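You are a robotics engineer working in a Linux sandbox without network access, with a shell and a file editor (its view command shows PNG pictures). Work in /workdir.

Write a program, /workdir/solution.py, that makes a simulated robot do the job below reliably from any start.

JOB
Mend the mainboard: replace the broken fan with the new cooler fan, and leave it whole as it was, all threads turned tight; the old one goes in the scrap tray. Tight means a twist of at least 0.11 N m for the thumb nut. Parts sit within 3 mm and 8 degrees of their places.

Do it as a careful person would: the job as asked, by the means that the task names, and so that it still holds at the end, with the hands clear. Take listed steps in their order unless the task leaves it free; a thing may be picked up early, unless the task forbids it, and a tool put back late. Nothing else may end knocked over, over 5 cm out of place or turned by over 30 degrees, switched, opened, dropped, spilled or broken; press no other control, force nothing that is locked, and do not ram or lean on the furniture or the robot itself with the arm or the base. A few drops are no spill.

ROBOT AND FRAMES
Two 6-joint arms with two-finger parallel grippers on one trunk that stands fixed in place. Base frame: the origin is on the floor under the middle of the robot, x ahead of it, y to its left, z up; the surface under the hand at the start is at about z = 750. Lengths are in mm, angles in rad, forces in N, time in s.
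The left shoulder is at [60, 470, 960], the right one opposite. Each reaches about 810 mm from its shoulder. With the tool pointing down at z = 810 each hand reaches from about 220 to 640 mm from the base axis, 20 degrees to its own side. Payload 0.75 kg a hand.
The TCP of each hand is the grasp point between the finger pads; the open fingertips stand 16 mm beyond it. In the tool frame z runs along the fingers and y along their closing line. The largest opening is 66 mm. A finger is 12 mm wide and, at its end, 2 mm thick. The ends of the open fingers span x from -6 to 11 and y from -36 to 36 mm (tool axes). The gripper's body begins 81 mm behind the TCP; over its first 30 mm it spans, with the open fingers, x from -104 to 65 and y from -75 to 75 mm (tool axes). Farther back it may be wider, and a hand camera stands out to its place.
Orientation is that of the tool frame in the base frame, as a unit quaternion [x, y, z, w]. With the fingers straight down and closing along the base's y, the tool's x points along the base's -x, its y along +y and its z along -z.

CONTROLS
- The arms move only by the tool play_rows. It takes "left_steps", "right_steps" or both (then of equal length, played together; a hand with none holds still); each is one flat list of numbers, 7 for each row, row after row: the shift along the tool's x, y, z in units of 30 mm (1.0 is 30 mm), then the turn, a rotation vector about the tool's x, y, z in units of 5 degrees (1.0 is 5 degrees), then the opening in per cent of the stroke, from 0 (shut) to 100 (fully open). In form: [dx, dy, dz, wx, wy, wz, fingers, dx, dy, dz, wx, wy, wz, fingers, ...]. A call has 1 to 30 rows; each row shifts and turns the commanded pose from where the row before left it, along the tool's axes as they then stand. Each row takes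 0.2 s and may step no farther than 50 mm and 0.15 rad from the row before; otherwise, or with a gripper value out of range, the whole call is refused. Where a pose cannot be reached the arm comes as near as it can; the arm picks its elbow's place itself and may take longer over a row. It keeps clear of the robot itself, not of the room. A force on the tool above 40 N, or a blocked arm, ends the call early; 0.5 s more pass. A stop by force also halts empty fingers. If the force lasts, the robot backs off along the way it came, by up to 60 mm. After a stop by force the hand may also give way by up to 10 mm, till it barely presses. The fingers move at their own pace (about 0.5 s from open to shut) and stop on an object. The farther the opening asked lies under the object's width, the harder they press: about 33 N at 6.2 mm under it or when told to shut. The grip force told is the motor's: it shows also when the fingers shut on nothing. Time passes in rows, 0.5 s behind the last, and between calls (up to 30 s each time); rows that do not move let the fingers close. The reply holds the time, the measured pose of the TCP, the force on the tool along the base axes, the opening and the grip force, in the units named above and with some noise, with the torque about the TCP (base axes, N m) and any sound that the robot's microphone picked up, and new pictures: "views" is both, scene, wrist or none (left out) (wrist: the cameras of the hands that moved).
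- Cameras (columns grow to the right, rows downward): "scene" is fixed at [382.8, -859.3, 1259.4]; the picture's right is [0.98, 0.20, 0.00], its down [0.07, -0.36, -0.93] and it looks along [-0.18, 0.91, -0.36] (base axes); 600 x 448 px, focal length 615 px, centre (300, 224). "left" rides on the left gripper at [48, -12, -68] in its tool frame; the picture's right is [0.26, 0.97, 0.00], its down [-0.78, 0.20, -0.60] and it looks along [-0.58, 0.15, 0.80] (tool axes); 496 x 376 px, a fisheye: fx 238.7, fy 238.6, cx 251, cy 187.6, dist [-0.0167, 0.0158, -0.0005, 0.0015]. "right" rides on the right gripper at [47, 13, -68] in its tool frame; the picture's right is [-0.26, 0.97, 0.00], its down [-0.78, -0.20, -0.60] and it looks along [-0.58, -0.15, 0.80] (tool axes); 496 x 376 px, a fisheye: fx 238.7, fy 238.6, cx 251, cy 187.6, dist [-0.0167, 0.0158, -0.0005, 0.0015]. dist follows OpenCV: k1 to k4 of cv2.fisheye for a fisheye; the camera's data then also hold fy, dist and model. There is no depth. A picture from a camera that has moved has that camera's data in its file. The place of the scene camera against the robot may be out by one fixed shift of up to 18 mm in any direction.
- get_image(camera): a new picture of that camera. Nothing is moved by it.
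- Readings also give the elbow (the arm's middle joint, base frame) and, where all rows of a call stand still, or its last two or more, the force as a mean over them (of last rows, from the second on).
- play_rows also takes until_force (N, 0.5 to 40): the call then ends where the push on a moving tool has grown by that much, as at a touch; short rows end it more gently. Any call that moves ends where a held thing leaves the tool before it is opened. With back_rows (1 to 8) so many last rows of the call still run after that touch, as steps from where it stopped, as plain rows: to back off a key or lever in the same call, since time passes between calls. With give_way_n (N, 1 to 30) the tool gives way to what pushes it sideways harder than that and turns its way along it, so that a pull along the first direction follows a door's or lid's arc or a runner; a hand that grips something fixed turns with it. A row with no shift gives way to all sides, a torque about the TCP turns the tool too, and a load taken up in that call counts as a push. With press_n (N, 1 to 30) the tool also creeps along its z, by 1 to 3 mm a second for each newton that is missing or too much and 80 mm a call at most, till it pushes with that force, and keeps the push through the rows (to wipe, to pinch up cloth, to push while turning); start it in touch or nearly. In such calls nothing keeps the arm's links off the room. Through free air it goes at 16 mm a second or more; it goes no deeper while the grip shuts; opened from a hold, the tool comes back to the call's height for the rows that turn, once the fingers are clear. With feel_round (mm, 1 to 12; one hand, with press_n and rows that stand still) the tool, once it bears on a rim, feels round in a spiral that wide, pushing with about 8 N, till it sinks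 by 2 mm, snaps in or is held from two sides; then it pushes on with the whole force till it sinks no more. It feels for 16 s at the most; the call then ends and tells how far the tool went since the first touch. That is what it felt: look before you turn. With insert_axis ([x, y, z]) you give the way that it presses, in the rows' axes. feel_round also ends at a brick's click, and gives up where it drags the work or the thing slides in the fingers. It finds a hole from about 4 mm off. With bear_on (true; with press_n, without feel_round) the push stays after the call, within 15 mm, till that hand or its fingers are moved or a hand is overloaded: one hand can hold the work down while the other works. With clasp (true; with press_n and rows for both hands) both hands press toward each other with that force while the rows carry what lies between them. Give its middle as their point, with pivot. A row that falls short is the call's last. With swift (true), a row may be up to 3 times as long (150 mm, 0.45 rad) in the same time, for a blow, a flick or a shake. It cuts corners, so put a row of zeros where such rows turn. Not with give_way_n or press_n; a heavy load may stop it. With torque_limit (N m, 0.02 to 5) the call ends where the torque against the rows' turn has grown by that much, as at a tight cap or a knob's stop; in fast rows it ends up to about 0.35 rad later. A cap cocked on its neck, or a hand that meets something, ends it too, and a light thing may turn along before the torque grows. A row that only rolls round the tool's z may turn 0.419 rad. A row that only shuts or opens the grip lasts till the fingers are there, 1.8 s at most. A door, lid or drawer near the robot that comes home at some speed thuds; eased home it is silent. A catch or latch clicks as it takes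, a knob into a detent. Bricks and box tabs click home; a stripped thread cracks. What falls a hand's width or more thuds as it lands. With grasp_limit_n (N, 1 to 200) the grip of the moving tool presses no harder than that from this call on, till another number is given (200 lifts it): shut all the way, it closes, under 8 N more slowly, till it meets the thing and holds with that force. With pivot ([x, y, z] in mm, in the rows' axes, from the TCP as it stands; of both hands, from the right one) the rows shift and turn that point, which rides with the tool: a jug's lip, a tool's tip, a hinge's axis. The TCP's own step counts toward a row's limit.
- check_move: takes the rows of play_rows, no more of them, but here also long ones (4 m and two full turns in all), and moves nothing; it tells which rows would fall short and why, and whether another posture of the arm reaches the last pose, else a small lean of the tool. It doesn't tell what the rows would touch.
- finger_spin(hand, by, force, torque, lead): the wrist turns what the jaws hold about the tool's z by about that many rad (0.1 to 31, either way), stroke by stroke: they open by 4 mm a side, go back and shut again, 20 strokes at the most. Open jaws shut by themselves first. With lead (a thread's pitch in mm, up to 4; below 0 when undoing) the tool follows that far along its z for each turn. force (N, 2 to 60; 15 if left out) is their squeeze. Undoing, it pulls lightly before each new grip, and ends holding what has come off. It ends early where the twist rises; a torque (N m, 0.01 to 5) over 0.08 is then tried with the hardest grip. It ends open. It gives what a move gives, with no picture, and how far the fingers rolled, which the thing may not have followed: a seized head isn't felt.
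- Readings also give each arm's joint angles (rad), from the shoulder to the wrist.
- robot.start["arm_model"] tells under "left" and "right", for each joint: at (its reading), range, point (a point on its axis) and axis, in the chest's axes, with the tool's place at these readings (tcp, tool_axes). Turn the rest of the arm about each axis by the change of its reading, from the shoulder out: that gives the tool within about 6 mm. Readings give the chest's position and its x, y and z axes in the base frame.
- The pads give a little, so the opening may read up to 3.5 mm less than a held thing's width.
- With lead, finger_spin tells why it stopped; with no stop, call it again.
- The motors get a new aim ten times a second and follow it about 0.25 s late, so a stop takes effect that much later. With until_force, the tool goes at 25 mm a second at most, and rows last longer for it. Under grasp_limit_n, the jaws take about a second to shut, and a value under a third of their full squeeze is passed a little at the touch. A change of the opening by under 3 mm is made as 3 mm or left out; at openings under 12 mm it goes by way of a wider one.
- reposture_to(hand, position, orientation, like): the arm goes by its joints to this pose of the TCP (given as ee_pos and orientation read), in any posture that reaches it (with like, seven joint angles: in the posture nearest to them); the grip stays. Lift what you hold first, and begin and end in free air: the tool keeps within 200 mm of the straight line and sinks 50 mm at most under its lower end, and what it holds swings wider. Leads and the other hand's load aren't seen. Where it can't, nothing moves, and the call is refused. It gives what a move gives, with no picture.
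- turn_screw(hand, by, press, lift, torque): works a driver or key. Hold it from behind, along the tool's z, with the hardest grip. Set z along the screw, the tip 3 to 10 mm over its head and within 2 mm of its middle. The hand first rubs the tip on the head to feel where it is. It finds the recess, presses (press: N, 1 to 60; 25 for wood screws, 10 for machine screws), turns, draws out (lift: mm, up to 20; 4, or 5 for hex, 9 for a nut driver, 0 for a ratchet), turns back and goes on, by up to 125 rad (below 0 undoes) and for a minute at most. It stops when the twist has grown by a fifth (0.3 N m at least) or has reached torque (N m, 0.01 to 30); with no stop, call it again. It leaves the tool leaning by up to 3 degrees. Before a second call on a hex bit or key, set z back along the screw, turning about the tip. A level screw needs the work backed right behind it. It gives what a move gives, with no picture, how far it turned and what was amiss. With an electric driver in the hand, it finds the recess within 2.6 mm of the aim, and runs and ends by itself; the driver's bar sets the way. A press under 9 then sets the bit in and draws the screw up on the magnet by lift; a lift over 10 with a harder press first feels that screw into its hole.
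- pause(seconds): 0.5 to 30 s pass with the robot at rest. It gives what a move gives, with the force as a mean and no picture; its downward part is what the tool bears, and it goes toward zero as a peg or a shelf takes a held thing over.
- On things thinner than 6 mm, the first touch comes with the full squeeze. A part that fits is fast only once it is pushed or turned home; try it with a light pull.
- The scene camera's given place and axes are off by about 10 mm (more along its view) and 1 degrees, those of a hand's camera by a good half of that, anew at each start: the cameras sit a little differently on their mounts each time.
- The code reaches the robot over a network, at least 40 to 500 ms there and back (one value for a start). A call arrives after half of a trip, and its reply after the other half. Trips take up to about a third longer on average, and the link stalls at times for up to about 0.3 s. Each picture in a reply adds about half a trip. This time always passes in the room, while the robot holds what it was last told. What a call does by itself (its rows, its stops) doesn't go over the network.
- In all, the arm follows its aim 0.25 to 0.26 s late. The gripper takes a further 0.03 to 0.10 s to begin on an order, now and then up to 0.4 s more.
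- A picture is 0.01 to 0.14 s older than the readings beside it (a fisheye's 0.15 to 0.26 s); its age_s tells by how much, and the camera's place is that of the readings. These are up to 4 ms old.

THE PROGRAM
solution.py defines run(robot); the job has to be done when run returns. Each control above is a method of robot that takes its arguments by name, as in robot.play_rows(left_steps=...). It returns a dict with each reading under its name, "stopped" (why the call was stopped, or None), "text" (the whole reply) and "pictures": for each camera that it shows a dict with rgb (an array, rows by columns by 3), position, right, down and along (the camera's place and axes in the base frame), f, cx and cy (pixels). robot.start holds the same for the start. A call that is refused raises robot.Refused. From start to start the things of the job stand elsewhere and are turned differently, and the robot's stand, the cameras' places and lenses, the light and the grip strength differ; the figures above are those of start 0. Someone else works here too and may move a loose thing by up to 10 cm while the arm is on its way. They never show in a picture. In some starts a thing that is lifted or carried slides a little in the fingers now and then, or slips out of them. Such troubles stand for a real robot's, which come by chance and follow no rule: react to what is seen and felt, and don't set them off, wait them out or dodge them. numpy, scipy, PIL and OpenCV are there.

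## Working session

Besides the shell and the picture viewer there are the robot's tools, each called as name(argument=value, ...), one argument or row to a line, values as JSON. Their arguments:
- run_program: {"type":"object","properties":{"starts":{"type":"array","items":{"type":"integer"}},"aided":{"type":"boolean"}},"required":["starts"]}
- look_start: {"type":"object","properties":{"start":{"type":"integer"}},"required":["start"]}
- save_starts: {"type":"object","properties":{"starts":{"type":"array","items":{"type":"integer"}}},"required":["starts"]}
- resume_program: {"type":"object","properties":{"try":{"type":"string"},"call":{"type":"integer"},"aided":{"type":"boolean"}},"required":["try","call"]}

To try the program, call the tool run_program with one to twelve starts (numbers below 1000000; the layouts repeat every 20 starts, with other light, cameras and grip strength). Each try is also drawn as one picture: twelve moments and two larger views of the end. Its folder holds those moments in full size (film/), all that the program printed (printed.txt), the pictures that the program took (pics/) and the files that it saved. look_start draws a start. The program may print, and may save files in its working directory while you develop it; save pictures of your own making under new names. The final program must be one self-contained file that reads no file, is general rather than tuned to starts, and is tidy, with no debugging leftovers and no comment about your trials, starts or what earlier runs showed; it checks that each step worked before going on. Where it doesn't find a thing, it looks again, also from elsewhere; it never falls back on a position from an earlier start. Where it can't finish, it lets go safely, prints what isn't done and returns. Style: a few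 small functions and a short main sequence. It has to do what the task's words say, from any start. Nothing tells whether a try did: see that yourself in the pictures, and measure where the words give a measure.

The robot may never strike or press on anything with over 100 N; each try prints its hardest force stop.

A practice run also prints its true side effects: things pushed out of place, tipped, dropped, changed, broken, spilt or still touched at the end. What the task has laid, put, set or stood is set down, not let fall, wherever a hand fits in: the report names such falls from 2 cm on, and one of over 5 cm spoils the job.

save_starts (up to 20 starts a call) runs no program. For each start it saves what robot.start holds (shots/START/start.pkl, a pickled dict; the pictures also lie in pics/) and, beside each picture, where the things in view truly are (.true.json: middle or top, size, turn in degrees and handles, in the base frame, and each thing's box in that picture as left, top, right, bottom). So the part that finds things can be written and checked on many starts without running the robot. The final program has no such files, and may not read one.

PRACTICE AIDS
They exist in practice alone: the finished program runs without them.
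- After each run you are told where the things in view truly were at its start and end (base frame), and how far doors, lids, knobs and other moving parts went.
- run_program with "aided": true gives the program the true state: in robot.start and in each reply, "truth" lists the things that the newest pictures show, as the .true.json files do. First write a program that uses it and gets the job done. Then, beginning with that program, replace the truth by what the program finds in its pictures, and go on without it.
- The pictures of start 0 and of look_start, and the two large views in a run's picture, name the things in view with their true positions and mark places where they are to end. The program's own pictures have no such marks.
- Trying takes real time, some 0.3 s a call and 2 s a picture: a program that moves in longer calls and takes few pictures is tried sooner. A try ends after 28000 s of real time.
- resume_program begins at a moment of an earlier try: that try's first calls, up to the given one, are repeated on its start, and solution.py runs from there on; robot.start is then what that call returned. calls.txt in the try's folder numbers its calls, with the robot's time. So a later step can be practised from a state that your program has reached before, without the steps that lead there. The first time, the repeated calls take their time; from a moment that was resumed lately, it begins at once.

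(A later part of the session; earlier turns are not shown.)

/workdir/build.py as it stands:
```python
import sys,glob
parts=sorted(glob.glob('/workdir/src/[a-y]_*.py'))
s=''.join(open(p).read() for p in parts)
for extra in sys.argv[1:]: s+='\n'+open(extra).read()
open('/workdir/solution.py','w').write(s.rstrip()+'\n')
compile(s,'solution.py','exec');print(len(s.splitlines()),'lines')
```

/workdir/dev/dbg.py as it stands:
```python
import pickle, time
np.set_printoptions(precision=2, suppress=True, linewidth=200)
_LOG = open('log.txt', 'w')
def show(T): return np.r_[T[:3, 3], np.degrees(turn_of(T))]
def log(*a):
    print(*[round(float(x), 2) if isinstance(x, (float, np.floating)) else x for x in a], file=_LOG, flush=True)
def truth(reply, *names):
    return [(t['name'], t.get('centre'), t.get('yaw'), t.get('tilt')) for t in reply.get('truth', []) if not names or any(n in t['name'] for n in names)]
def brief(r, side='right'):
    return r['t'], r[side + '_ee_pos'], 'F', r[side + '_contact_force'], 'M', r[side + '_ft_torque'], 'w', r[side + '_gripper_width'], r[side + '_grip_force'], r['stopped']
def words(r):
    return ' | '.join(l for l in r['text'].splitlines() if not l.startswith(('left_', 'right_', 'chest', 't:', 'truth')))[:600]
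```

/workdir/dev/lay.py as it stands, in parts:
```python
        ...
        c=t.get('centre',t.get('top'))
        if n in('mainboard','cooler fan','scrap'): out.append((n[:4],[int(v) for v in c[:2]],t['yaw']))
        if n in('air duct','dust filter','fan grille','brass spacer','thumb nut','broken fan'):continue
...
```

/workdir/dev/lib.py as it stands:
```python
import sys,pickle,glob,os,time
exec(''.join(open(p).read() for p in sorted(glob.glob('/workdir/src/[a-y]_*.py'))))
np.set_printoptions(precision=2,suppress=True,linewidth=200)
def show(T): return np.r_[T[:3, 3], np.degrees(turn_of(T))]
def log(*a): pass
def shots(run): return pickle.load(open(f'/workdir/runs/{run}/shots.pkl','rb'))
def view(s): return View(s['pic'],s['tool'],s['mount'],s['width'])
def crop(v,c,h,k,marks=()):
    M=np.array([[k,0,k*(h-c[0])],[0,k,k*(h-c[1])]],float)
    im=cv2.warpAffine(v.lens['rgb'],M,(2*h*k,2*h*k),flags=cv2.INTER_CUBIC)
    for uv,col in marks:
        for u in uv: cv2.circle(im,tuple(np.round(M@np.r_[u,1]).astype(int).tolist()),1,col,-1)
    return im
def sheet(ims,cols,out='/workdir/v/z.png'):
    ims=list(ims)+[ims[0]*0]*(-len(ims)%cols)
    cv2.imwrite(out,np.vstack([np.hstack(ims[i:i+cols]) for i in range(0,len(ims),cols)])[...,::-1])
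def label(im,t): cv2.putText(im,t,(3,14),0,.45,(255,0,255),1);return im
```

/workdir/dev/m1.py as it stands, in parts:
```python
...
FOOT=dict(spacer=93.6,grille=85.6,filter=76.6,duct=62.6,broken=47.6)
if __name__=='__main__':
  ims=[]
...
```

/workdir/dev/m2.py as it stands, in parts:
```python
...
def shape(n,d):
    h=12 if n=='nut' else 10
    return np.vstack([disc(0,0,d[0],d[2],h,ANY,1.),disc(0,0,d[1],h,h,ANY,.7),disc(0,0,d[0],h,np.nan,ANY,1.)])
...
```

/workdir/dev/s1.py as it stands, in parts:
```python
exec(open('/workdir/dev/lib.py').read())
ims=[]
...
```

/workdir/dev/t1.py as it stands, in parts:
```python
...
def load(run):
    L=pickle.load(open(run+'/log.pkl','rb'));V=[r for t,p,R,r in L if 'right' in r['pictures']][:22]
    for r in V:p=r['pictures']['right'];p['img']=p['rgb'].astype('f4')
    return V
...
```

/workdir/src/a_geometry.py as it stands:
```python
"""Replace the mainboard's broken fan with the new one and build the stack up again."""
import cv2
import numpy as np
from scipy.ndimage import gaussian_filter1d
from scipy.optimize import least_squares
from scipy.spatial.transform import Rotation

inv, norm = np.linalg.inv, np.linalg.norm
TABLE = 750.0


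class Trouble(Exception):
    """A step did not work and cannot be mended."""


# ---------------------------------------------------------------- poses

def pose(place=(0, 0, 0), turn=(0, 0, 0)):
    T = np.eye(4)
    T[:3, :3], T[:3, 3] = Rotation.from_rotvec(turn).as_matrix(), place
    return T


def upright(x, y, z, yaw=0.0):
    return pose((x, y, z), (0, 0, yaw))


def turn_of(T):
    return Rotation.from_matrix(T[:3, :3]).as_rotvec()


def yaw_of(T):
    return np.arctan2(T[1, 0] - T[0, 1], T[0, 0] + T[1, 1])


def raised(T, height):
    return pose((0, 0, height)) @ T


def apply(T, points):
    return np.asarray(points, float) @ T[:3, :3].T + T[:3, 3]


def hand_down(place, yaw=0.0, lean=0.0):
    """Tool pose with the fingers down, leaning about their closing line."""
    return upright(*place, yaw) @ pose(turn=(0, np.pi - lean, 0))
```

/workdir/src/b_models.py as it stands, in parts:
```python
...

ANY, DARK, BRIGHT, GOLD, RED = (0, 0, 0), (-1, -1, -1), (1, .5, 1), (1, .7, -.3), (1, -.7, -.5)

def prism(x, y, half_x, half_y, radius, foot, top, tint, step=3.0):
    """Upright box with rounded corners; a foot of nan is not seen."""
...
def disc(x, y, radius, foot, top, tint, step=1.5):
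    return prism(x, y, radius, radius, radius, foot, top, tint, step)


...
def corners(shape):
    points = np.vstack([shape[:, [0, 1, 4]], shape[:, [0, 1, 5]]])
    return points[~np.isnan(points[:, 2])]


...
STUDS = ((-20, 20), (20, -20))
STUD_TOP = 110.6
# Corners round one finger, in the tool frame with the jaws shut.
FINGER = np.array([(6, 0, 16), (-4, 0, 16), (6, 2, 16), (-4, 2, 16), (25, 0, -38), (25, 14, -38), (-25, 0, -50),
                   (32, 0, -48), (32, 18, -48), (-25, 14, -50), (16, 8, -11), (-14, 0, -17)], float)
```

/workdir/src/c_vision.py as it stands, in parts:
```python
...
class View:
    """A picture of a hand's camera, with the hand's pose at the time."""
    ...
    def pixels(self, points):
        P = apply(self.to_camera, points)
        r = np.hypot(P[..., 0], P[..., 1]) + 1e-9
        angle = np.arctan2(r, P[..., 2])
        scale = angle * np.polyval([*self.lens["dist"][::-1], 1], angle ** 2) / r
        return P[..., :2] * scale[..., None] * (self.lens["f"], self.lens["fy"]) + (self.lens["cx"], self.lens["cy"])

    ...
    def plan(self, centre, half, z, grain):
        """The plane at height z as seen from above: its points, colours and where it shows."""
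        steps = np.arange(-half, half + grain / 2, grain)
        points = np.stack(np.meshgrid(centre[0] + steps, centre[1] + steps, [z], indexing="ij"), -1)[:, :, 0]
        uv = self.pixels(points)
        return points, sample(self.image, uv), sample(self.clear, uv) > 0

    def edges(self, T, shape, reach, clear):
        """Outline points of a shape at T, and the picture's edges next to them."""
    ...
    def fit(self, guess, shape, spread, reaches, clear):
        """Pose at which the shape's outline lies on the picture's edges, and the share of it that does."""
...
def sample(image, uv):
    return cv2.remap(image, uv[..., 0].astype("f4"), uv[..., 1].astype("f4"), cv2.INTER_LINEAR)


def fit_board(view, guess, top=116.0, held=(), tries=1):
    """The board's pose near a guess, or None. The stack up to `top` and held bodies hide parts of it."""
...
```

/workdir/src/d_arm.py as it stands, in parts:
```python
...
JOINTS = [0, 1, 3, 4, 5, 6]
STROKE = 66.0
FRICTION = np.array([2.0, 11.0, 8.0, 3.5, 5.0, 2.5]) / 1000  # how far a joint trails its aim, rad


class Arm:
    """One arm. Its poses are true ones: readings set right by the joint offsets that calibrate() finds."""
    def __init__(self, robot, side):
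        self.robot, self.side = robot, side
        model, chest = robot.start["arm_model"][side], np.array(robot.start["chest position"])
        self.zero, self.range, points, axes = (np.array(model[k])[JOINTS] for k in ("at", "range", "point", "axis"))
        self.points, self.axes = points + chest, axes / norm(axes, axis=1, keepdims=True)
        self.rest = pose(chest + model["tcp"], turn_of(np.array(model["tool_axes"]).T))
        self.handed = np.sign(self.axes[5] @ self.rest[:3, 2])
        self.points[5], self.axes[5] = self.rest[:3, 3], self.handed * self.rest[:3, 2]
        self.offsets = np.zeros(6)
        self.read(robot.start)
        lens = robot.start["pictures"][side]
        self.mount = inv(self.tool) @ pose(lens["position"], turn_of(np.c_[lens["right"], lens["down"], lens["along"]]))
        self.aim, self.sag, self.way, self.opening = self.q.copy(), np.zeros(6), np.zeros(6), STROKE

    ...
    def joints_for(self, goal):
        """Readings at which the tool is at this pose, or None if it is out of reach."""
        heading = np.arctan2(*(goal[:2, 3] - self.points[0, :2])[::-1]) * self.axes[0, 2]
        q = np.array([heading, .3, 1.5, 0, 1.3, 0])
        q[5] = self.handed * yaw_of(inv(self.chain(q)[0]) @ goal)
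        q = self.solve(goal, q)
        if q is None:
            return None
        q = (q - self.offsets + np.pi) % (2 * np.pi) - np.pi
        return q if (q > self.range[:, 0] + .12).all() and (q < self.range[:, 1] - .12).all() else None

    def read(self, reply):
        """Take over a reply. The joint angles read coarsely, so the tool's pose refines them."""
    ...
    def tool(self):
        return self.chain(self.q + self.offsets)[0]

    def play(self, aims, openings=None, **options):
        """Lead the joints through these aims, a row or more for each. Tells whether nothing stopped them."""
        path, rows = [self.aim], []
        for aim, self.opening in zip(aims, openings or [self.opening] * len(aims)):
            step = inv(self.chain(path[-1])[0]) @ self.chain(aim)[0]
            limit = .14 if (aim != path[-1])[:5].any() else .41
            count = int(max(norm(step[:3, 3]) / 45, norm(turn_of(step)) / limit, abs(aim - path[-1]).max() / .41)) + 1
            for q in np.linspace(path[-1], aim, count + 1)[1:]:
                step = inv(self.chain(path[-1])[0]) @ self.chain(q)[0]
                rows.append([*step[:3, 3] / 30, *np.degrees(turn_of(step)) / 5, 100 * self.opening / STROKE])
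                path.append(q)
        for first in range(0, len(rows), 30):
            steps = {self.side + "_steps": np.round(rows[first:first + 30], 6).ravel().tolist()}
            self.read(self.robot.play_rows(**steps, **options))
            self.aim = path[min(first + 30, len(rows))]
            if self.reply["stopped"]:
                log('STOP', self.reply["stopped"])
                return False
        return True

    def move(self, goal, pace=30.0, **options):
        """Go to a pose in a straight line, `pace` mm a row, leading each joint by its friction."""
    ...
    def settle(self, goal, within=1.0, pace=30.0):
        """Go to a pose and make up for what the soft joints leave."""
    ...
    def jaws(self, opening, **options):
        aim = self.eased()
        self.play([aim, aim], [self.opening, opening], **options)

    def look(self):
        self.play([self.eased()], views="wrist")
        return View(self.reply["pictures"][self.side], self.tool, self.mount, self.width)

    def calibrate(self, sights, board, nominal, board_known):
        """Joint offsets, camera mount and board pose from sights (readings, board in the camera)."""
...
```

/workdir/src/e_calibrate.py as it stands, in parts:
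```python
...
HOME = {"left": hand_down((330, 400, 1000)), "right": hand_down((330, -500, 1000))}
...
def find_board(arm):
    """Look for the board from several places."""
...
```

View /workdir/v/z.png

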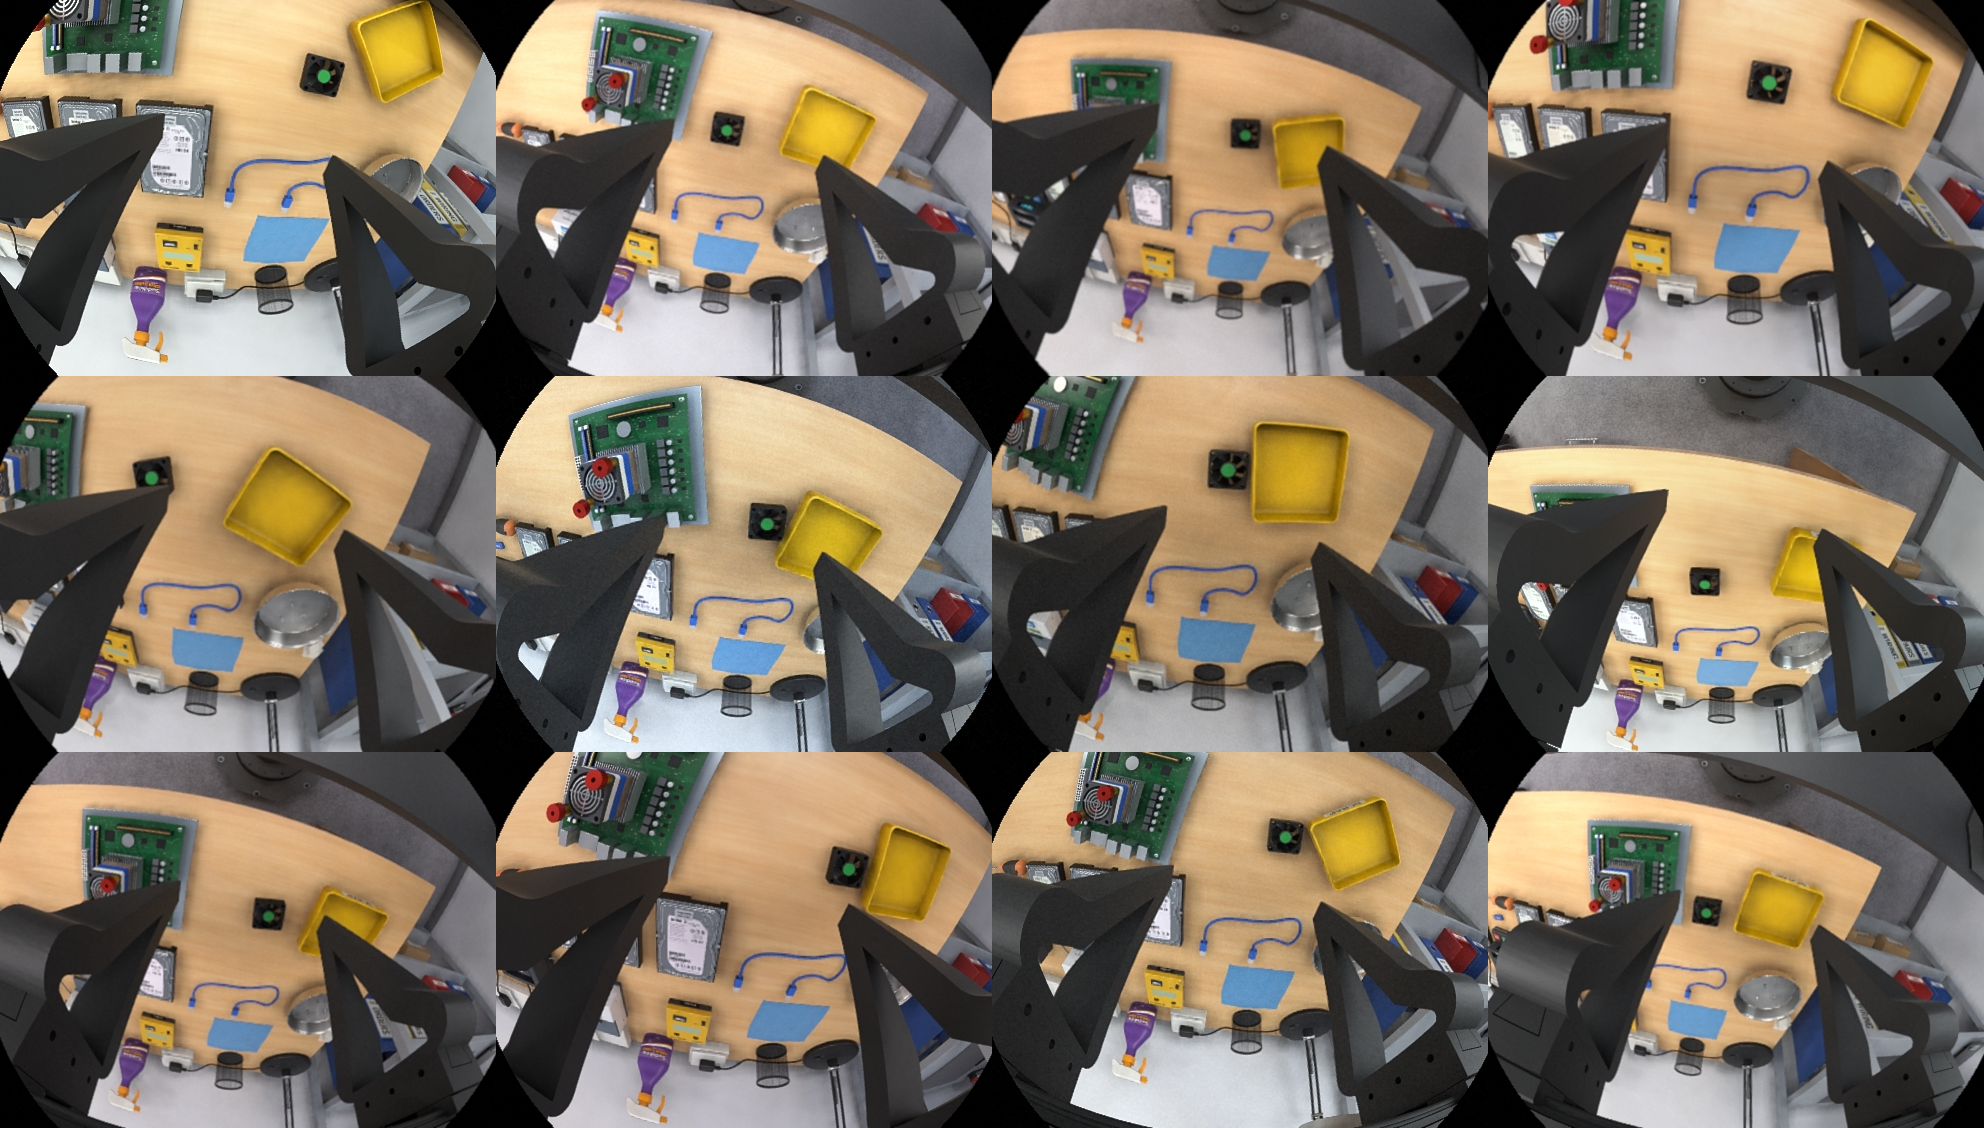

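```bash
cd /workdir && cat > dev/t2.py <<'E'
exec(open('/workdir/dev/lib.py').read())
import json
def start_view(s,side='left'):
    st=pickle.load(open(f'/workdir/shots/{s}/start.pkl','rb'))
    class Rb: start=st
    A=Arm(Rb,side);return View(st['pictures'][side],A.tool,A.mount,A.width),{t['name']:t for c in('scene','left') for t in json.load(open(f'/workdir/shots/{s}/pics/000_{c}.true.json'))['things']}
if __name__=='__main__':
  ims=[]
  for s in (0,1,3,5,8,14,16,19):
    v,tr=start_view(s);t=tr['scrap']
    for dims in [(65,60,62,57)]:
        sh=np.vstack([prism(0,0,dims[0],dims[1],8,0,30,ANY,4),prism(0,0,dims[2],dims[3],5,30,30,ANY,4)])
        best=max((v.fit(upright(t['top'][0]+dx,t['top'][1]+dy,750,np.radians(t['yaw'])),sh,[30,30,20,.05,.05,.1],(14,10,7,5,3,2),v.clear) for dx in(-20,0,20) for dy in(-20,0,20)),key=lambda r:r[1])
        T=best[0];print(s,t['top'],t['yaw'],show(T),best[1])
        P,uv,_,_=v.edges(T,sh,2,v.clear)
        ims.append(crop(v,v.pixels(apply(T,[0,0,15])),80,3,[(v.pixels(apply(T,P)),(255,0,0))]))
  for s in (0,3,8,14):
    v,tr=start_view(s);pts,col,_=v.plan(tr['cooler fan']['centre'],60,765,1);g=col[...,1]-col[...,0];c=pts[g>.7*g.max()].mean(0)
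    ims.append(crop(v,v.pixels(c),40,6))
  sheet(ims,4)
E
python3 dev/t2.py
```

```text
0 [265.0, 242.0, 754.0] 133.0 [240.26 212.8  731.22  -1.02   1.04 135.82] 0.6965174129353234
1 [340.0, 185.0, 754.0] -92.0 [344.9  211.03 738.95   7.01   1.02 -93.62] 0.6009389671361502
3 [290.0, 235.0, 754.0] -92.0 [279.68 240.01 742.76   1.7    2.1  -89.15] 0.6554621848739496
5 [413.0, 64.0, 754.0] 71.0 [413.44  68.59 751.29  -4.35  -7.39  72.26] 0.6764705882352942
8 [352.0, 93.0, 754.0] -167.0 [ 361.56   78.95  739.69    8.64    0.95 -165.41] 0.6134453781512605
14 [345.0, 249.0, 754.0] -172.0 [ 333.77  257.46  763.53    0.68    0.62 -170.85] 0.6218487394957983
16 [345.0, 217.0, 754.0] -49.0 [320.74 241.78 731.7    3.28   0.87 -46.84] 0.6008403361344538
19 [390.0, 135.0, 754.0] -92.0 [423.11 160.84 735.88   6.17  -0.75 -92.78] 0.6932773109243697
```

View /workdir/v/z.png

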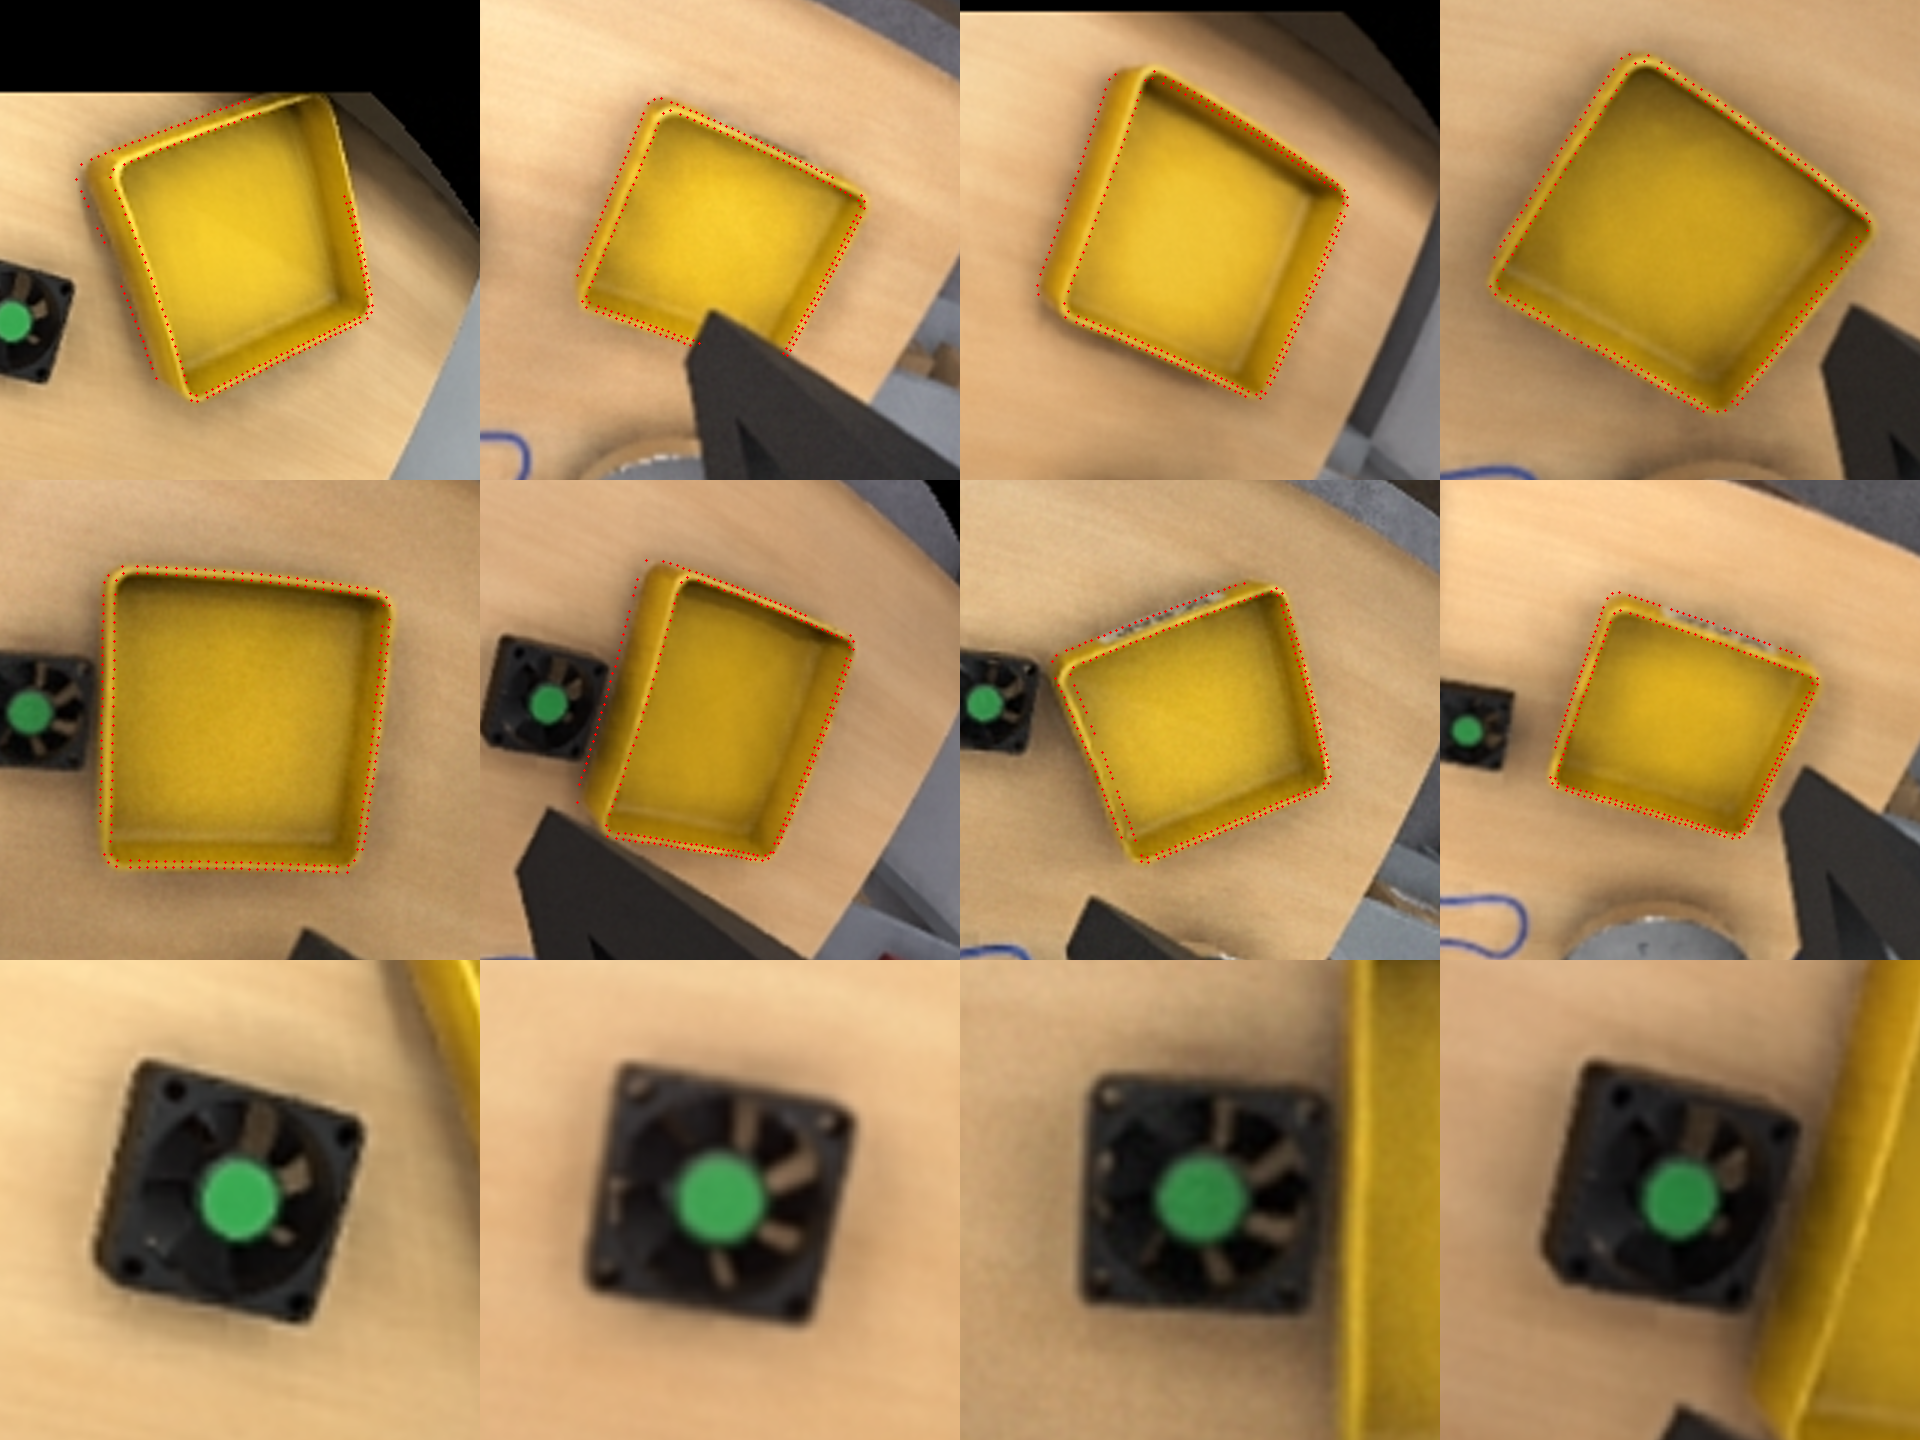

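```bash
cd /workdir && python3 - <<'E'
import re
p='src/b_models.py';s=open(p).read()
s=s.replace("ANY, DARK, BRIGHT, GOLD, RED = (0, 0, 0), (-1, -1, -1), (1, .5, 1), (1, .7, -.3), (1, -.7, -.5)","ANY, BRIGHT, GOLD = (0, 0, 0), (1, .5, 1), (1, .7, -.3)")
s+='''

class Part:
    """A loose part. Its frame is the middle of its foot; `seat` is its place on the board."""

    def __init__(self, name, half, height, seat, hue=None, hue_radius=0.0):
        self.name, self.half, self.height, self.seat = name, half, height, upright(*seat)
        self.hue, self.hue_radius, self.round = hue, hue_radius, half < 20
        self.place = None  # where it was last seen; None while it is on its seat
        if self.round:
            foot, bore = (2.8, 2.1) if "nut" in name else (0, 2.7)
            lines = [disc(0, 0, half, foot, height, ANY, 1), disc(0, 0, half, height, np.nan, ANY, 1),
                     disc(0, 0, bore, height, height, ANY, .7)]
        else:
            lines = [prism(0, 0, half, half, 4, 0, height, ANY, 2), disc(0, 0, 22.5, height, height, ANY, 4)]
            lines += [disc(x, y, 2.45, height, height, ANY, 1) for x in (-20, 20) for y in (-20, 20)]
            lines += [disc(0, 0, 8.4, height, height, ANY)] * ("fan" in name)
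        self.shape = np.vstack(lines)
        self.body = corners(prism(0, 0, half, half, 4, 0, height, ANY, 99))
'''
open(p,'w').write(s)
E
cat > dev/t3.py <<'E'
exec(open('/workdir/dev/lib.py').read())
PARTS=dict(nut=Part('nut',9,12,(0,0,0),0,5.5),spacer=Part('spacer',6.5,10,(0,0,0),45,4.6),grille=Part('grille',25,8,(0,0,0)),filter=Part('filter',25,9,(0,0,0)),duct=Part('duct',25,14,(0,0,0),220,24),broken=Part('broken fan',25,15,(0,0,0),20,5),new=Part('new fan',25,15,(0,0,0),135,5))
def likely_places(view, part, centre, half, z):
    """Poses at which the outline of the part's top matches the picture, the best first."""
    points, colours, shown = view.plan(centre, half, z + part.height, 1)
    slope = (cv2.Sobel(colours, -1, 0, 1) + 1j * cv2.Sobel(colours, -1, 1, 0)) / 8
    field = shown * (slope ** 2).sum(2) / ((abs(slope) ** 2).sum(2) + 40)
    field = np.dstack([field.real, field.imag]).astype("f4")
    yaws = [0] if part.round else np.radians(np.arange(-45, 45, 5))
    scores = []
    for yaw in yaws:
        spot, normal = (part.shape[:, :4].copy().view(complex) * np.exp(1j * yaw)).T
        stencil = np.zeros((71, 71), "c8")
        np.add.at(stencil, (35 + spot.real.round().astype(int), 35 + spot.imag.round().astype(int)), normal ** 2)
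        scores.append(sum(cv2.filter2D(field[..., k], -1, s) for k, s in enumerate((stencil.real, stencil.imag))))
    best, turn = np.max(scores, 0) / len(part.shape), np.argmax(scores, 0)
    peaks = np.argwhere((best == cv2.dilate(best, np.ones((15, 15)))) & (best > .1))
    return [(best[i,j],upright(*points[i, j, :2], z, yaws[turn[i, j]])) for i, j in sorted(peaks, key=lambda p: -best[tuple(p)])[:12]]
def hue_of(view,part,T):
    ring=disc(0,0,part.hue_radius or 24,0,part.height,ANY)[:,[0,1,5]]
    c=np.median(sample(view.image,view.pixels(apply(T,ring))[None]),1)
    return cv2.cvtColor(c[None].astype('f4'),cv2.COLOR_RGB2HSV)[0,0]
if __name__=='__main__':
  for run in ('013_start0','013_start21','013_start25'):
    s=[s for s in shots(run) if s['tag']=='all'][0];v=view(s)
    print(run,[(t['name'],t['centre'][:2]) for t in s['truth'] if 'centre' in t and t['name'].split()[-1] in('nut','spacer','fan','duct','filter','grille')])
    for n,p in PARTS.items():
        t0=time.time();C=likely_places(v,p,v.tool[:2,3],200,750);t=time.time()-t0
        out=[]
        for sc,T in C[:5]:
            T2,sh=v.fit(T,p.shape,[3,3,2,.01,.01,1e-4 if p.round else .05],(4,3,2,1.5),v.clear)
            out.append('%.2f/%.2f %s h%s'%(sc,sh,T2[:3,3].round().astype(int),hue_of(v,p,T2).round(1)[:2]))
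        print(' ',n,'%.2fs'%t,' | '.join(out))
E
python3 dev/t3.py
```

```text
013_start0 [('cooler fan', [345.0, 142.0]), ('air duct', [252.0, -430.0]), ('dust filter', [326.0, -345.0]), ('fan grille', [250.0, -345.0]), ('brass spacer', [335.0, -281.0]), ('brass spacer', [375.0, -280.0]), ('thumb nut', [256.0, -280.0]), ('thumb nut', [295.0, -279.0]), ('broken fan', [325.0, -429.0])]
  nut 0.04s 0.94/0.82 [ 300 -284  748] h[3.9 0.8] | 0.91/0.87 [ 261 -286  750] h[4.5 0.7] | 0.61/0.83 [ 256 -349  749] h[42.4  0.1] | 0.49/0.53 [ 271 -215  750] h[249.    0.1] | 0.46/0.38 [ 311 -414  750] h[33.2  0.3]
  spacer 0.04s 0.63/0.65 [ 312 -416  750] h[33.3  0.3] | 0.59/0.45 [ 349 -331  750] h[34.4  0.1] | 0.58/0.46 [ 213 -227  750] h[135.8   0.2] | 0.55/0.58 [ 349 -369  750] h[39.6  0.1] | 0.53/0.43 [ 236 -456  750] h[228.9   0.3]
  grille 0.34s 0.95/0.76 [ 331 -350  750] h[36.1  0.1] | 0.89/0.69 [ 257 -435  753] h[225.    0.4] | 0.79/0.68 [ 255 -350  748] h[29.6  0.1] | 0.57/0.48 [ 331 -436  752] h[32.6  0.3] | 0.27/0.34 [ 438 -404  749] h[31.4  0.2]
  filter 0.33s 0.94/0.77 [ 331 -350  749] h[36.2  0.1] | 0.90/0.69 [ 257 -435  753] h[224.5   0.5] | 0.79/0.68 [ 255 -350  747] h[29.5  0.1] | 0.57/0.50 [ 330 -435  753] h[33.7  0.3] | 0.28/0.31 [ 438 -406  749] h[38.1  0.2]
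  duct 0.33s 0.92/0.83 [ 257 -435  748] h[225.8   0.4] | 0.88/0.75 [ 330 -350  745] h[41.2  0.1] | 0.76/0.68 [ 255 -350  743] h[29.4  0.1] | 0.58/0.87 [ 330 -434  750] h[35.3  0.3] | 0.28/0.30 [ 432 -403  750] h[28.3  0.2]
  broken 0.33s 0.81/0.70 [ 257 -436  748] h[31.8  0.4] | 0.74/0.68 [ 330 -350  744] h[90.1  0. ] | 0.71/0.69 [ 255 -350  742] h[50.2  0. ] | 0.57/0.73 [ 330 -435  749] h[22.9  0.8] | 0.25/0.25 [ 299 -284  750] h[4.  0.8]
  new 0.33s 0.81/0.70 [ 257 -436  748] h[31.8  0.4] | 0.74/0.68 [ 330 -350  744] h[90.1  0. ] | 0.71/0.69 [ 255 -350  742] h[50.2  0. ] | 0.57/0.73 [ 330 -435  749] h[22.9  0.8] | 0.25/0.25 [ 299 -284  750] h[4.  0.8]
013_start21 [('cooler fan', [387.0, 30.0]), ('air duct', [258.0, -420.0]), ('dust filter', [333.0, -335.0]), ('fan grille', [259.0, -334.0]), ('brass spacer', [344.0, -269.0]), ('brass spacer', [383.0, -271.0]), ('thumb nut', [264.0, -271.0]), ('thumb nut', [302.0, -271.0]), ('broken fan', [333.0, -421.0])]
  nut 0.03s 0.93/0.84 [ 300 -272  748] h[3.1 0.8] | 0.92/0.91 [ 262 -273  750] h[3.7 0.8] | 0.81/0.41 [ 333 -424  749] h[21.6  0.8] | 0.61/0.33 [ 340 -271  750] h[40.8  0.6] | 0.57/0.68 [ 257 -337  749] h[218.1   0. ]
  spacer 0.03s 0.72/0.80 [ 341 -270  749] h[41.8  0.6] | 0.58/0.49 [ 234 -205  749] h[151.2   0.3] | 0.57/0.46 [ 311 -355  750] h[25.2  0. ] | 0.55/0.21 [ 336 -423  751] h[21.4  0.8] | 0.55/0.41 [ 348 -356  750] h[34.  0.]
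  grille 0.33s 0.95/0.87 [ 330 -336  750] h[96.9  0. ] | 0.86/0.76 [ 256 -422  753] h[225.8   0.5] | 0.78/0.82 [ 256 -336  748] h[341.9   0. ] | 0.66/0.50 [ 332 -423  753] h[33.2  0.2] | 0.30/0.44 [ 499 -372  749] h[214.8   0.1]
  filter 0.32s 0.95/0.87 [ 330 -336  749] h[89.6  0. ] | 0.89/0.77 [ 256 -422  752] h[225.6   0.5] | 0.79/0.81 [ 256 -336  748] h[343.3   0. ] | 0.66/0.52 [ 332 -423  753] h[32.   0.3] | 0.28/0.47 [ 499 -372  749] h[216.7   0.1]
  duct 0.31s 0.91/0.89 [ 256 -422  747] h[226.3   0.5] | 0.88/0.78 [ 330 -336  745] h[73.7  0. ] | 0.74/0.81 [ 256 -336  743] h[336.9   0. ] | 0.69/0.79 [ 331 -422  750] h[33.8  0.2] | 0.32/0.42 [ 522 -406  748] h[168.3   0. ]
  broken 0.31s 0.78/0.78 [ 256 -423  746] h[30.8  0.3] | 0.73/0.70 [ 331 -422  748] h[21.4  0.8] | 0.72/0.70 [ 330 -336  744] h[210.6   0.1] | 0.68/0.83 [ 256 -336  742] h[220.5   0. ] | 0.29/0.42 [ 521 -406  748] h[163.    0.1]
  new 0.32s 0.78/0.78 [ 256 -423  746] h[30.8  0.3] | 0.73/0.70 [ 331 -422  748] h[21.4  0.8] | 0.72/0.70 [ 330 -336  744] h[210.6   0.1] | 0.68/0.83 [ 256 -336  742] h[220.5   0. ] | 0.29/0.42 [ 521 -406  748] h[163.    0.1]
013_start25 [('cooler fan', [406.0, -118.0]), ('air duct', [258.0, -629.0]), ('dust filter', [330.0, -544.0]), ('fan grille', [255.0, -543.0]), ('brass spacer', [338.0, -480.0]), ('brass spacer', [381.0, -478.0]), ('thumb nut', [259.0, -480.0]), ('thumb nut', [297.0, -478.0]), ('broken fan', [332.0, -629.0])]
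  nut 0.03s 0.82/0.33 [ 330 -635  750] h[21.9  0.5] | 0.68/0.23 [ 381 -484  750] h[38.5  0.5] | 0.64/0.80 [ 298 -483  751] h[4.4 0.4] | 0.54/0.49 [ 339 -485  751] h[52.1  0.2] | 0.53/0.52 [ 404 -421  751] h[196.4   0. ]
  spacer 0.03s 0.90/0.64 [ 338 -484  750] h[58.7  0.2] | 0.78/0.81 [ 382 -484  750] h[40.8  0.6] | 0.65/0.47 [ 305 -415  750] h[150.6   0.3] | 0.58/0.49 [ 348 -529  750] h[32.5  0. ] | 0.56/0.44 [ 348 -567  750] h[32.1  0. ]
  grille 0.33s 0.95/0.90 [ 329 -548  751] h[52.5  0. ] | 0.86/0.67 [ 330 -635  752] h[29.7  0.2] | 0.65/0.57 [ 255 -634  751] h[226.8   0.4] | 0.30/0.34 [ 338 -366  751] h[142.3   0.5] | 0.28/0.43 [ 549 -530  752] h[220.8   0.1]
  filter 0.32s 0.94/0.89 [ 329 -548  750] h[52.6  0. ] | 0.88/0.67 [ 330 -635  751] h[30.2  0.2] | 0.66/0.55 [ 255 -633  752] h[225.4   0.4] | 0.30/0.41 [ 337 -366  750] h[141.7   0.5] | 0.28/0.42 [ 548 -530  752] h[220.8   0.1]
  duct 0.31s 0.90/0.83 [ 330 -634  748] h[29.9  0.2] | 0.88/0.86 [ 329 -548  745] h[49.4  0. ] | 0.66/0.79 [ 256 -633  747] h[226.2   0.4] | 0.28/0.40 [ 594 -661  752] h[22.8  0.3] | 0.27/0.30 [ 316 -630  751] h[26.7  0.3]
  broken 0.31s 0.90/0.70 [ 330 -634  746] h[22.   0.5] | 0.72/0.75 [ 329 -548  744] h[226.5   0.1] | 0.51/0.65 [ 256 -634  746] h[37.4  0.2] | 0.39/0.27 [ 267 -625  752] h[28.5  0.3] | 0.31/0.28 [ 330 -617  749] h[24.1  0.3]
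  new 0.32s 0.90/0.70 [ 330 -634  746] h[22.   0.5] | 0.72/0.75 [ 329 -548  744] h[226.5   0.1] | 0.51/0.65 [ 256 -634  746] h[37.4  0.2] | 0.39/0.27 [ 267 -625  752] h[28.5  0.3] | 0.31/0.28 [ 330 -617  749] h[24.1  0.3]
```

```bash
cd /workdir && python3 - <<'E'
p='src/a_geometry.py';s=open(p).read()
s=s.replace('''    """A step did not work and cannot be mended."""
''','''    """A step did not work and cannot be mended."""


class Mishap(Exception):
    """A part slipped or was not where it should be; the step begins again."""
''')
s=s.replace('''def apply(T, points):''','''def levelled(T):
    return upright(*T[:3, 3], yaw_of(T))


def apart(A, B):
    return norm(A[:2, 3] - B[:2, 3])


def apply(T, points):''')
open(p,'w').write(s)

p='src/b_models.py';s=open(p).read()
s=s[:s.index('class Part')]+'''class Part:
    """A loose part. Its frame is the middle of its foot; `seat` is its place on the board."""

    def __init__(self, name, half, height, seat, hues=None, hue_radius=5.0):
        self.name, self.half, self.height, self.seat = name, half, height, upright(*seat)
        self.hues, self.hue_radius, self.round = hues, hue_radius, half < 20
        self.place = None  # where it was last seen; None while it is on its seat
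        if self.round:
            foot, bore = (2.8, 2.1) if "nut" in name else (0, 2.7)
            lines = [disc(0, 0, half, foot, height, ANY, 1), disc(0, 0, half, height, np.nan, ANY, 1),
                     disc(0, 0, bore, height, height, ANY, .7)]
        else:
            lines = [prism(0, 0, half, half, 4, 0, height, ANY, 2), disc(0, 0, 22.5, height, height, ANY, 4)]
            lines += [disc(x, y, 2.45, height, height, ANY, 1) for x in (-20, 20) for y in (-20, 20)]
            lines += [disc(0, 0, 8.4, height, height, ANY)] * ("fan" in name)
        self.shape = np.vstack(lines)
        self.body = corners(prism(0, 0, half, half, 4, 0, height, ANY, 99))

    def grip(self, yaw=0.0, lean=0.0):
        """The tool's pose against the part, with the fingertips a little over its foot."""
        tips = max(2.5, .27 * self.height) + 5 * abs(np.sin(lean))
        return hand_down((0, 0, tips), yaw, lean) @ pose((0, 0, -TIP))
'''
s=s.replace("STUD_TOP = 110.6\n","STUD_TOP = 110.6\nTIP = 16.0  # from the TCP to the fingertips\n")
open(p,'w').write(s)

p='src/d_arm.py';s=open(p).read()
s=s.replace('''        return q if (q > self.range[:, 0] + .12).all() and (q < self.range[:, 1] - .12).all() else None
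''','''        within = (q > self.range[:, 0] + .12).all() and (q < self.range[:, 1] - .12).all()
        return q if within and q[2] > BENT else None
''')
s=s.replace("STROKE = 66.0\n","STROKE = 66.0\nBENT = .5  # least reading of the elbow; straighter than that the arm is hard to steer\n")
s=s.replace('''                log('STOP', self.reply["stopped"])
''','''                log('STOP', self.reply["stopped"], words(self.reply))
                self.aim, self.way = self.q + self.sag, np.zeros(6)
''')
open(p,'w').write(s)
E
cat > dev/common.py <<'E'
def start_up(robot, left=False):
    R, L = Arm(robot, 'right'), Arm(robot, 'left')
    L.move(HOME['left'])
    view, seen = find_board(R)
    board = calibrate(R, upright(*seen[:2, 3], TABLE, yaw_of(seen)), [(R.q, view.to_camera @ seen)])
    return R, L, board
def save(name, board, *arms, **more):
    pickle.dump(dict(board=board, more=more, **{A.side: {k: getattr(A, k) for k in ('offsets', 'mount', 'aim', 'sag', 'way', 'opening')} for A in arms}), open(name + '.pkl', 'wb'))
    log('saved', name, 't', arms[0].reply['t'])
def restore(robot, pattern):
    import glob, re
    first = robot.start
    log(list(first))
    for path in glob.glob(pattern):
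        d = pickle.load(open(path, 'rb'))
        if norm((d['right']['aim'] - np.array(first['right_joint angles'])[JOINTS])) < .05: break
    else: raise Exception('no checkpoint')
    n = re.search(r'start(\d+)', path).group(1)
    class Shim:
        start = pickle.load(open(f'/workdir/shots/{n}/start.pkl', 'rb'))
    arms = [Arm(Shim, s) for s in ('right', 'left')]
    for A in arms:
        A.__dict__.update(d[A.side]); A.read(first); A.robot = robot
    return arms[0], arms[1], d['board']
SHOTS = []
def shot(A, tag, **more):
    v = A.look()
    SHOTS.append(dict(tag=tag, pic=v.lens, tool=v.tool, mount=A.mount, width=A.width, truth=A.reply.get('truth'), **more))
    return v
def dump(): pickle.dump(SHOTS, open('shots.pkl', 'wb'))
def run(robot):
    try: main(robot)
    finally: dump()
E
cat > dev/e6.py <<'E'
def main(robot):
    R, L, board = restore(robot, '/workdir/runs/013_*/end.pkl')
    bx, by = board[:2, 3]
    parts = dict(fan=(Part('fan', 25, 15, (0, 0, 47.6)), (330, by - 285)), duct=(Part('duct', 25, 14, (0, 0, 62.6)), (255, by - 285)),
                 spacer=(Part('spacer', 6.5, 10, (-20, 20, 93.6)), (340, by - 135)))
    def tell(tag, held): log(tag, show(inv(board) @ R.tool @ held), *brief(R.reply)[2:], 't', R.reply['t'])
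    def fit(v, p, guess, sp):
        return v.fit(guess, p.shape, [sp, sp, 2, .01, .02, 1e-4 if p.round else .05], (10, 7, 5, 3, 2, 1.5), v.clear)
    def see(p, held):
        nonlocal board
        v = shot(R, p.name + ' held', board=board)
        T, share = fit(v, p, v.tool @ held, 3)
        b = fit_board(v, board, 111, [apply(T, p.body)], 5)
        log('see', share, v.share, 'held', show(inv(held) @ inv(v.tool) @ T), 'board', show(inv(board) @ b), 'rel', show(inv(b) @ T))
        board = b
        return inv(v.tool) @ T
    def fetch(p, xy):
        T = upright(*xy, board[2, 3]); R.opening = min(66, 2 * p.half + 14)
        R.move(raised(T @ p.grip(), 130)); R.move(raised(T @ p.grip(), 35))
        T, share = fit(shot(R, p.name + ' lying'), p, T, 5); log('lying', share, show(T)); T = levelled(T)
        R.settle(T @ p.grip(), 1, 10); R.jaws(0, grasp_limit_n=200); log(*brief(R.reply))
        R.move(raised(R.tool, 125)); return inv(p.grip())
    for name, how in (('fan', 'own'), ('duct', 'feel'), ('spacer', 'own')):
        p, xy = parts[name]
        held = fetch(p, xy)
        at = lambda z, dx=0, dy=0: board @ upright(p.seat[0, 3] + dx, p.seat[1, 3] + dy, z) @ inv(held)
        R.move(at(STUD_TOP + 18)); held = see(p, held)
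        for trial in range(4):
            how = ('own', 'feel')[trial % 2]
            R.settle(at(STUD_TOP + 4), 1.5, 6); held = see(p, held)
            R.settle(at(STUD_TOP + 2), .7, 6); tell('%s %s hover %d' % (name, how, R.count), held)
            if how == 'feel':
                R.read(robot.play_rows(right_steps=[0] * 7, press_n=8, feel_round=3)); log(words(R.reply)); tell('felt', held)
                R.aim, R.way = R.q + R.sag, np.zeros(6)
            else:
                R.move(at(STUD_TOP - 3.5), 2); tell('touch', held)
                for k in range(25):
                    z = (inv(board) @ R.tool @ held)[2, 3]
                    if z < STUD_TOP - 2.2: break
                    r, a = .18 * np.sqrt(k), 2.4 * k
                    end = R.joints_for(at(z, r * np.cos(a), r * np.sin(a)))
                    R.play([R.aim + 1.0 * (end - R.q)] * 2); tell('  seek', held)
            z = (inv(board) @ R.tool @ held)[2, 3]
            held = see(p, held)
            if trial < 3: R.move(at(STUD_TOP + 5), 4); log('aim-q', (R.aim - R.q - FRICTION * R.way) * 1000, R.sag * 1000)
        if z < STUD_TOP - 2:
            foot = 76.6 if p.round else p.seat[2, 3]
            for z in np.linspace(z, foot - 1, int((z - foot) / 10) + 2)[1:]:
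                R.move(at(z), 4); tell('down %.1f' % z, held)
            held = see(p, held)
            R.jaws(min(66, 2 * p.half + 12))
        R.move(raised(R.tool, 150 + board[2, 3] - R.tool[2, 3]), 10); shot(R, 'after'); log(truth(R.reply, 'mainb', name))
E
python3 build.py dev/dbg.py dev/common.py dev/e6.py; tail -1 runs/013_start21/calls.txt runs/013_start25/calls.txt 2>/dev/null || (tail -n1 runs/013_start21/calls.txt; tail -n1 runs/013_start25/calls.txt)
```

```text
578 lines
246 513.7 s play_rows
231 522.0 s play_rows
```

save_starts(
  starts=[21,25],
)

```text
shots/21: start.pkl, pics/000_scene.true.json, pics/000_right.true.json, pics/000_left.true.json
shots/25: start.pkl, pics/000_scene.true.json, pics/000_right.true.json, pics/000_left.true.json
```

resume_program(
  try="013_start0",
  call=261,
  aided=true,
)

```text
start 0: the program crashed; ended at 632 s after 84 calls; force stops 0; side effects: mb duct is still touched; mb fan worn was dropped, not set down; picture: runs/015_start0/film.png
truly, at the start (base frame, mm): mainboard middle [288.0, -144.0, 805.0], turned -90.0 degrees; cooler fan middle [345.0, 142.0, 757.0], turned -86.0 degrees; air duct middle [288.0, -144.0, 820.0], turned -90.0 degrees; dust filter middle [288.0, -144.0, 831.0], turned -90.0 degrees; fan grille middle [288.0, -144.0, 840.0], turned -90.0 degrees; brass spacer middle [268.0, -124.0, 849.0], turned -90.0 degrees; brass spacer middle [308.0, -164.0, 849.0], turned -90.0 degrees; thumb nut middle [268.0, -124.0, 860.0], turned -90.0 degrees; thumb nut middle [308.0, -164.0, 860.0], turned -90.0 degrees; broken fan middle [288.0, -144.0, 805.0], turned -90.0 degrees; scrap top [265.0, 242.0, 754.0], turned 133.0 degrees; hard drive middle [492.0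, -35.0, 760.0], turned -88.0 degrees; cross screwdriver middle [435.0, -455.0, 765.0], turned -86.0 degrees; usb stick middle [500.0, -470.0, 754.0], turned -80.0 degrees; dock erase button middle [559.0, -475.0, 777.0], slid to -0.0 (shut 0.0, open 2.0); patch lead middle [502.0, 159.0, 753.0]
truly, at the end (base frame, mm): mainboard middle [291.0, -129.0, 805.0], turned -94.0 degrees; cooler fan middle [345.0, 142.0, 757.0], turned -86.0 degrees; air duct middle [267.0, -135.0, 854.0], turned -87.0 degrees; dust filter middle [326.0, -345.0, 754.0], turned -90.0 degrees; fan grille middle [250.0, -345.0, 754.0], turned -90.0 degrees; brass spacer middle [335.0, -281.0, 755.0], turned -90.0 degrees; brass spacer middle [375.0, -280.0, 755.0], turned -90.0 degrees; thumb nut middle [256.0, -280.0, 756.0], turned 46.0 degrees; thumb nut middle [295.0, -281.0, 756.0], turned 19.0 degrees; broken fan middle [297.0, -245.0, 763.0], turned 0.0 degrees; scrap top [265.0, 242.0, 754.0], turned 133.0 degrees; hard drive middle [493.0, -166.0, 760.0], turned -91.0 degrees; hard drive middle [492.0, -35.0, 760.0], turned -88.0 degrees; hard drive middle [492.0, -295.0, 760.0], turned -89.0 degrees; steel parts dish middle [490.0, 335.0, 771.0], turned -90.0 degrees; scrap tray middle [265.0, 242.0, 765.0], turned 133.0 degrees
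truly, parts that move: dock erase button slides from 0 (shut) to 2 (open) mm: -0 at the start, -0 to -0 on the way, -0 at the end; dock clone button slides from 0 (shut) to 2 (open) mm: -0 at the start, -0 to -0 on the way, -0 at the end; dock test button slides from 0 (shut) to 2 (open) mm: -0 at the start, -0 to -0 on the way, -0 at the end
Traceback (most recent call last):
  File "solution.py", line 524, in run
    try: main(robot)
         ~~~~^^^^^^^
  File "solution.py", line 553, in main
    R.move(at(STUD_TOP + 18)); held = see(p, held)
                                      ~~~^^^^^^^^^
  File "solution.py", line 540, in see
    log('see', share, v.share, 'held', show(inv(held) @ inv(v.tool) @ T), 'board', show(inv(board) @ b), 'rel', show(inv(b) @ T))
                                                                                        ~~~~~~~~~~~^~~
ValueError: matmul: Input operand 1 does not have enough dimensions (has 0, gufunc core with signature (n?,k),(k,m?)->(n?,m?) requires 1)
```

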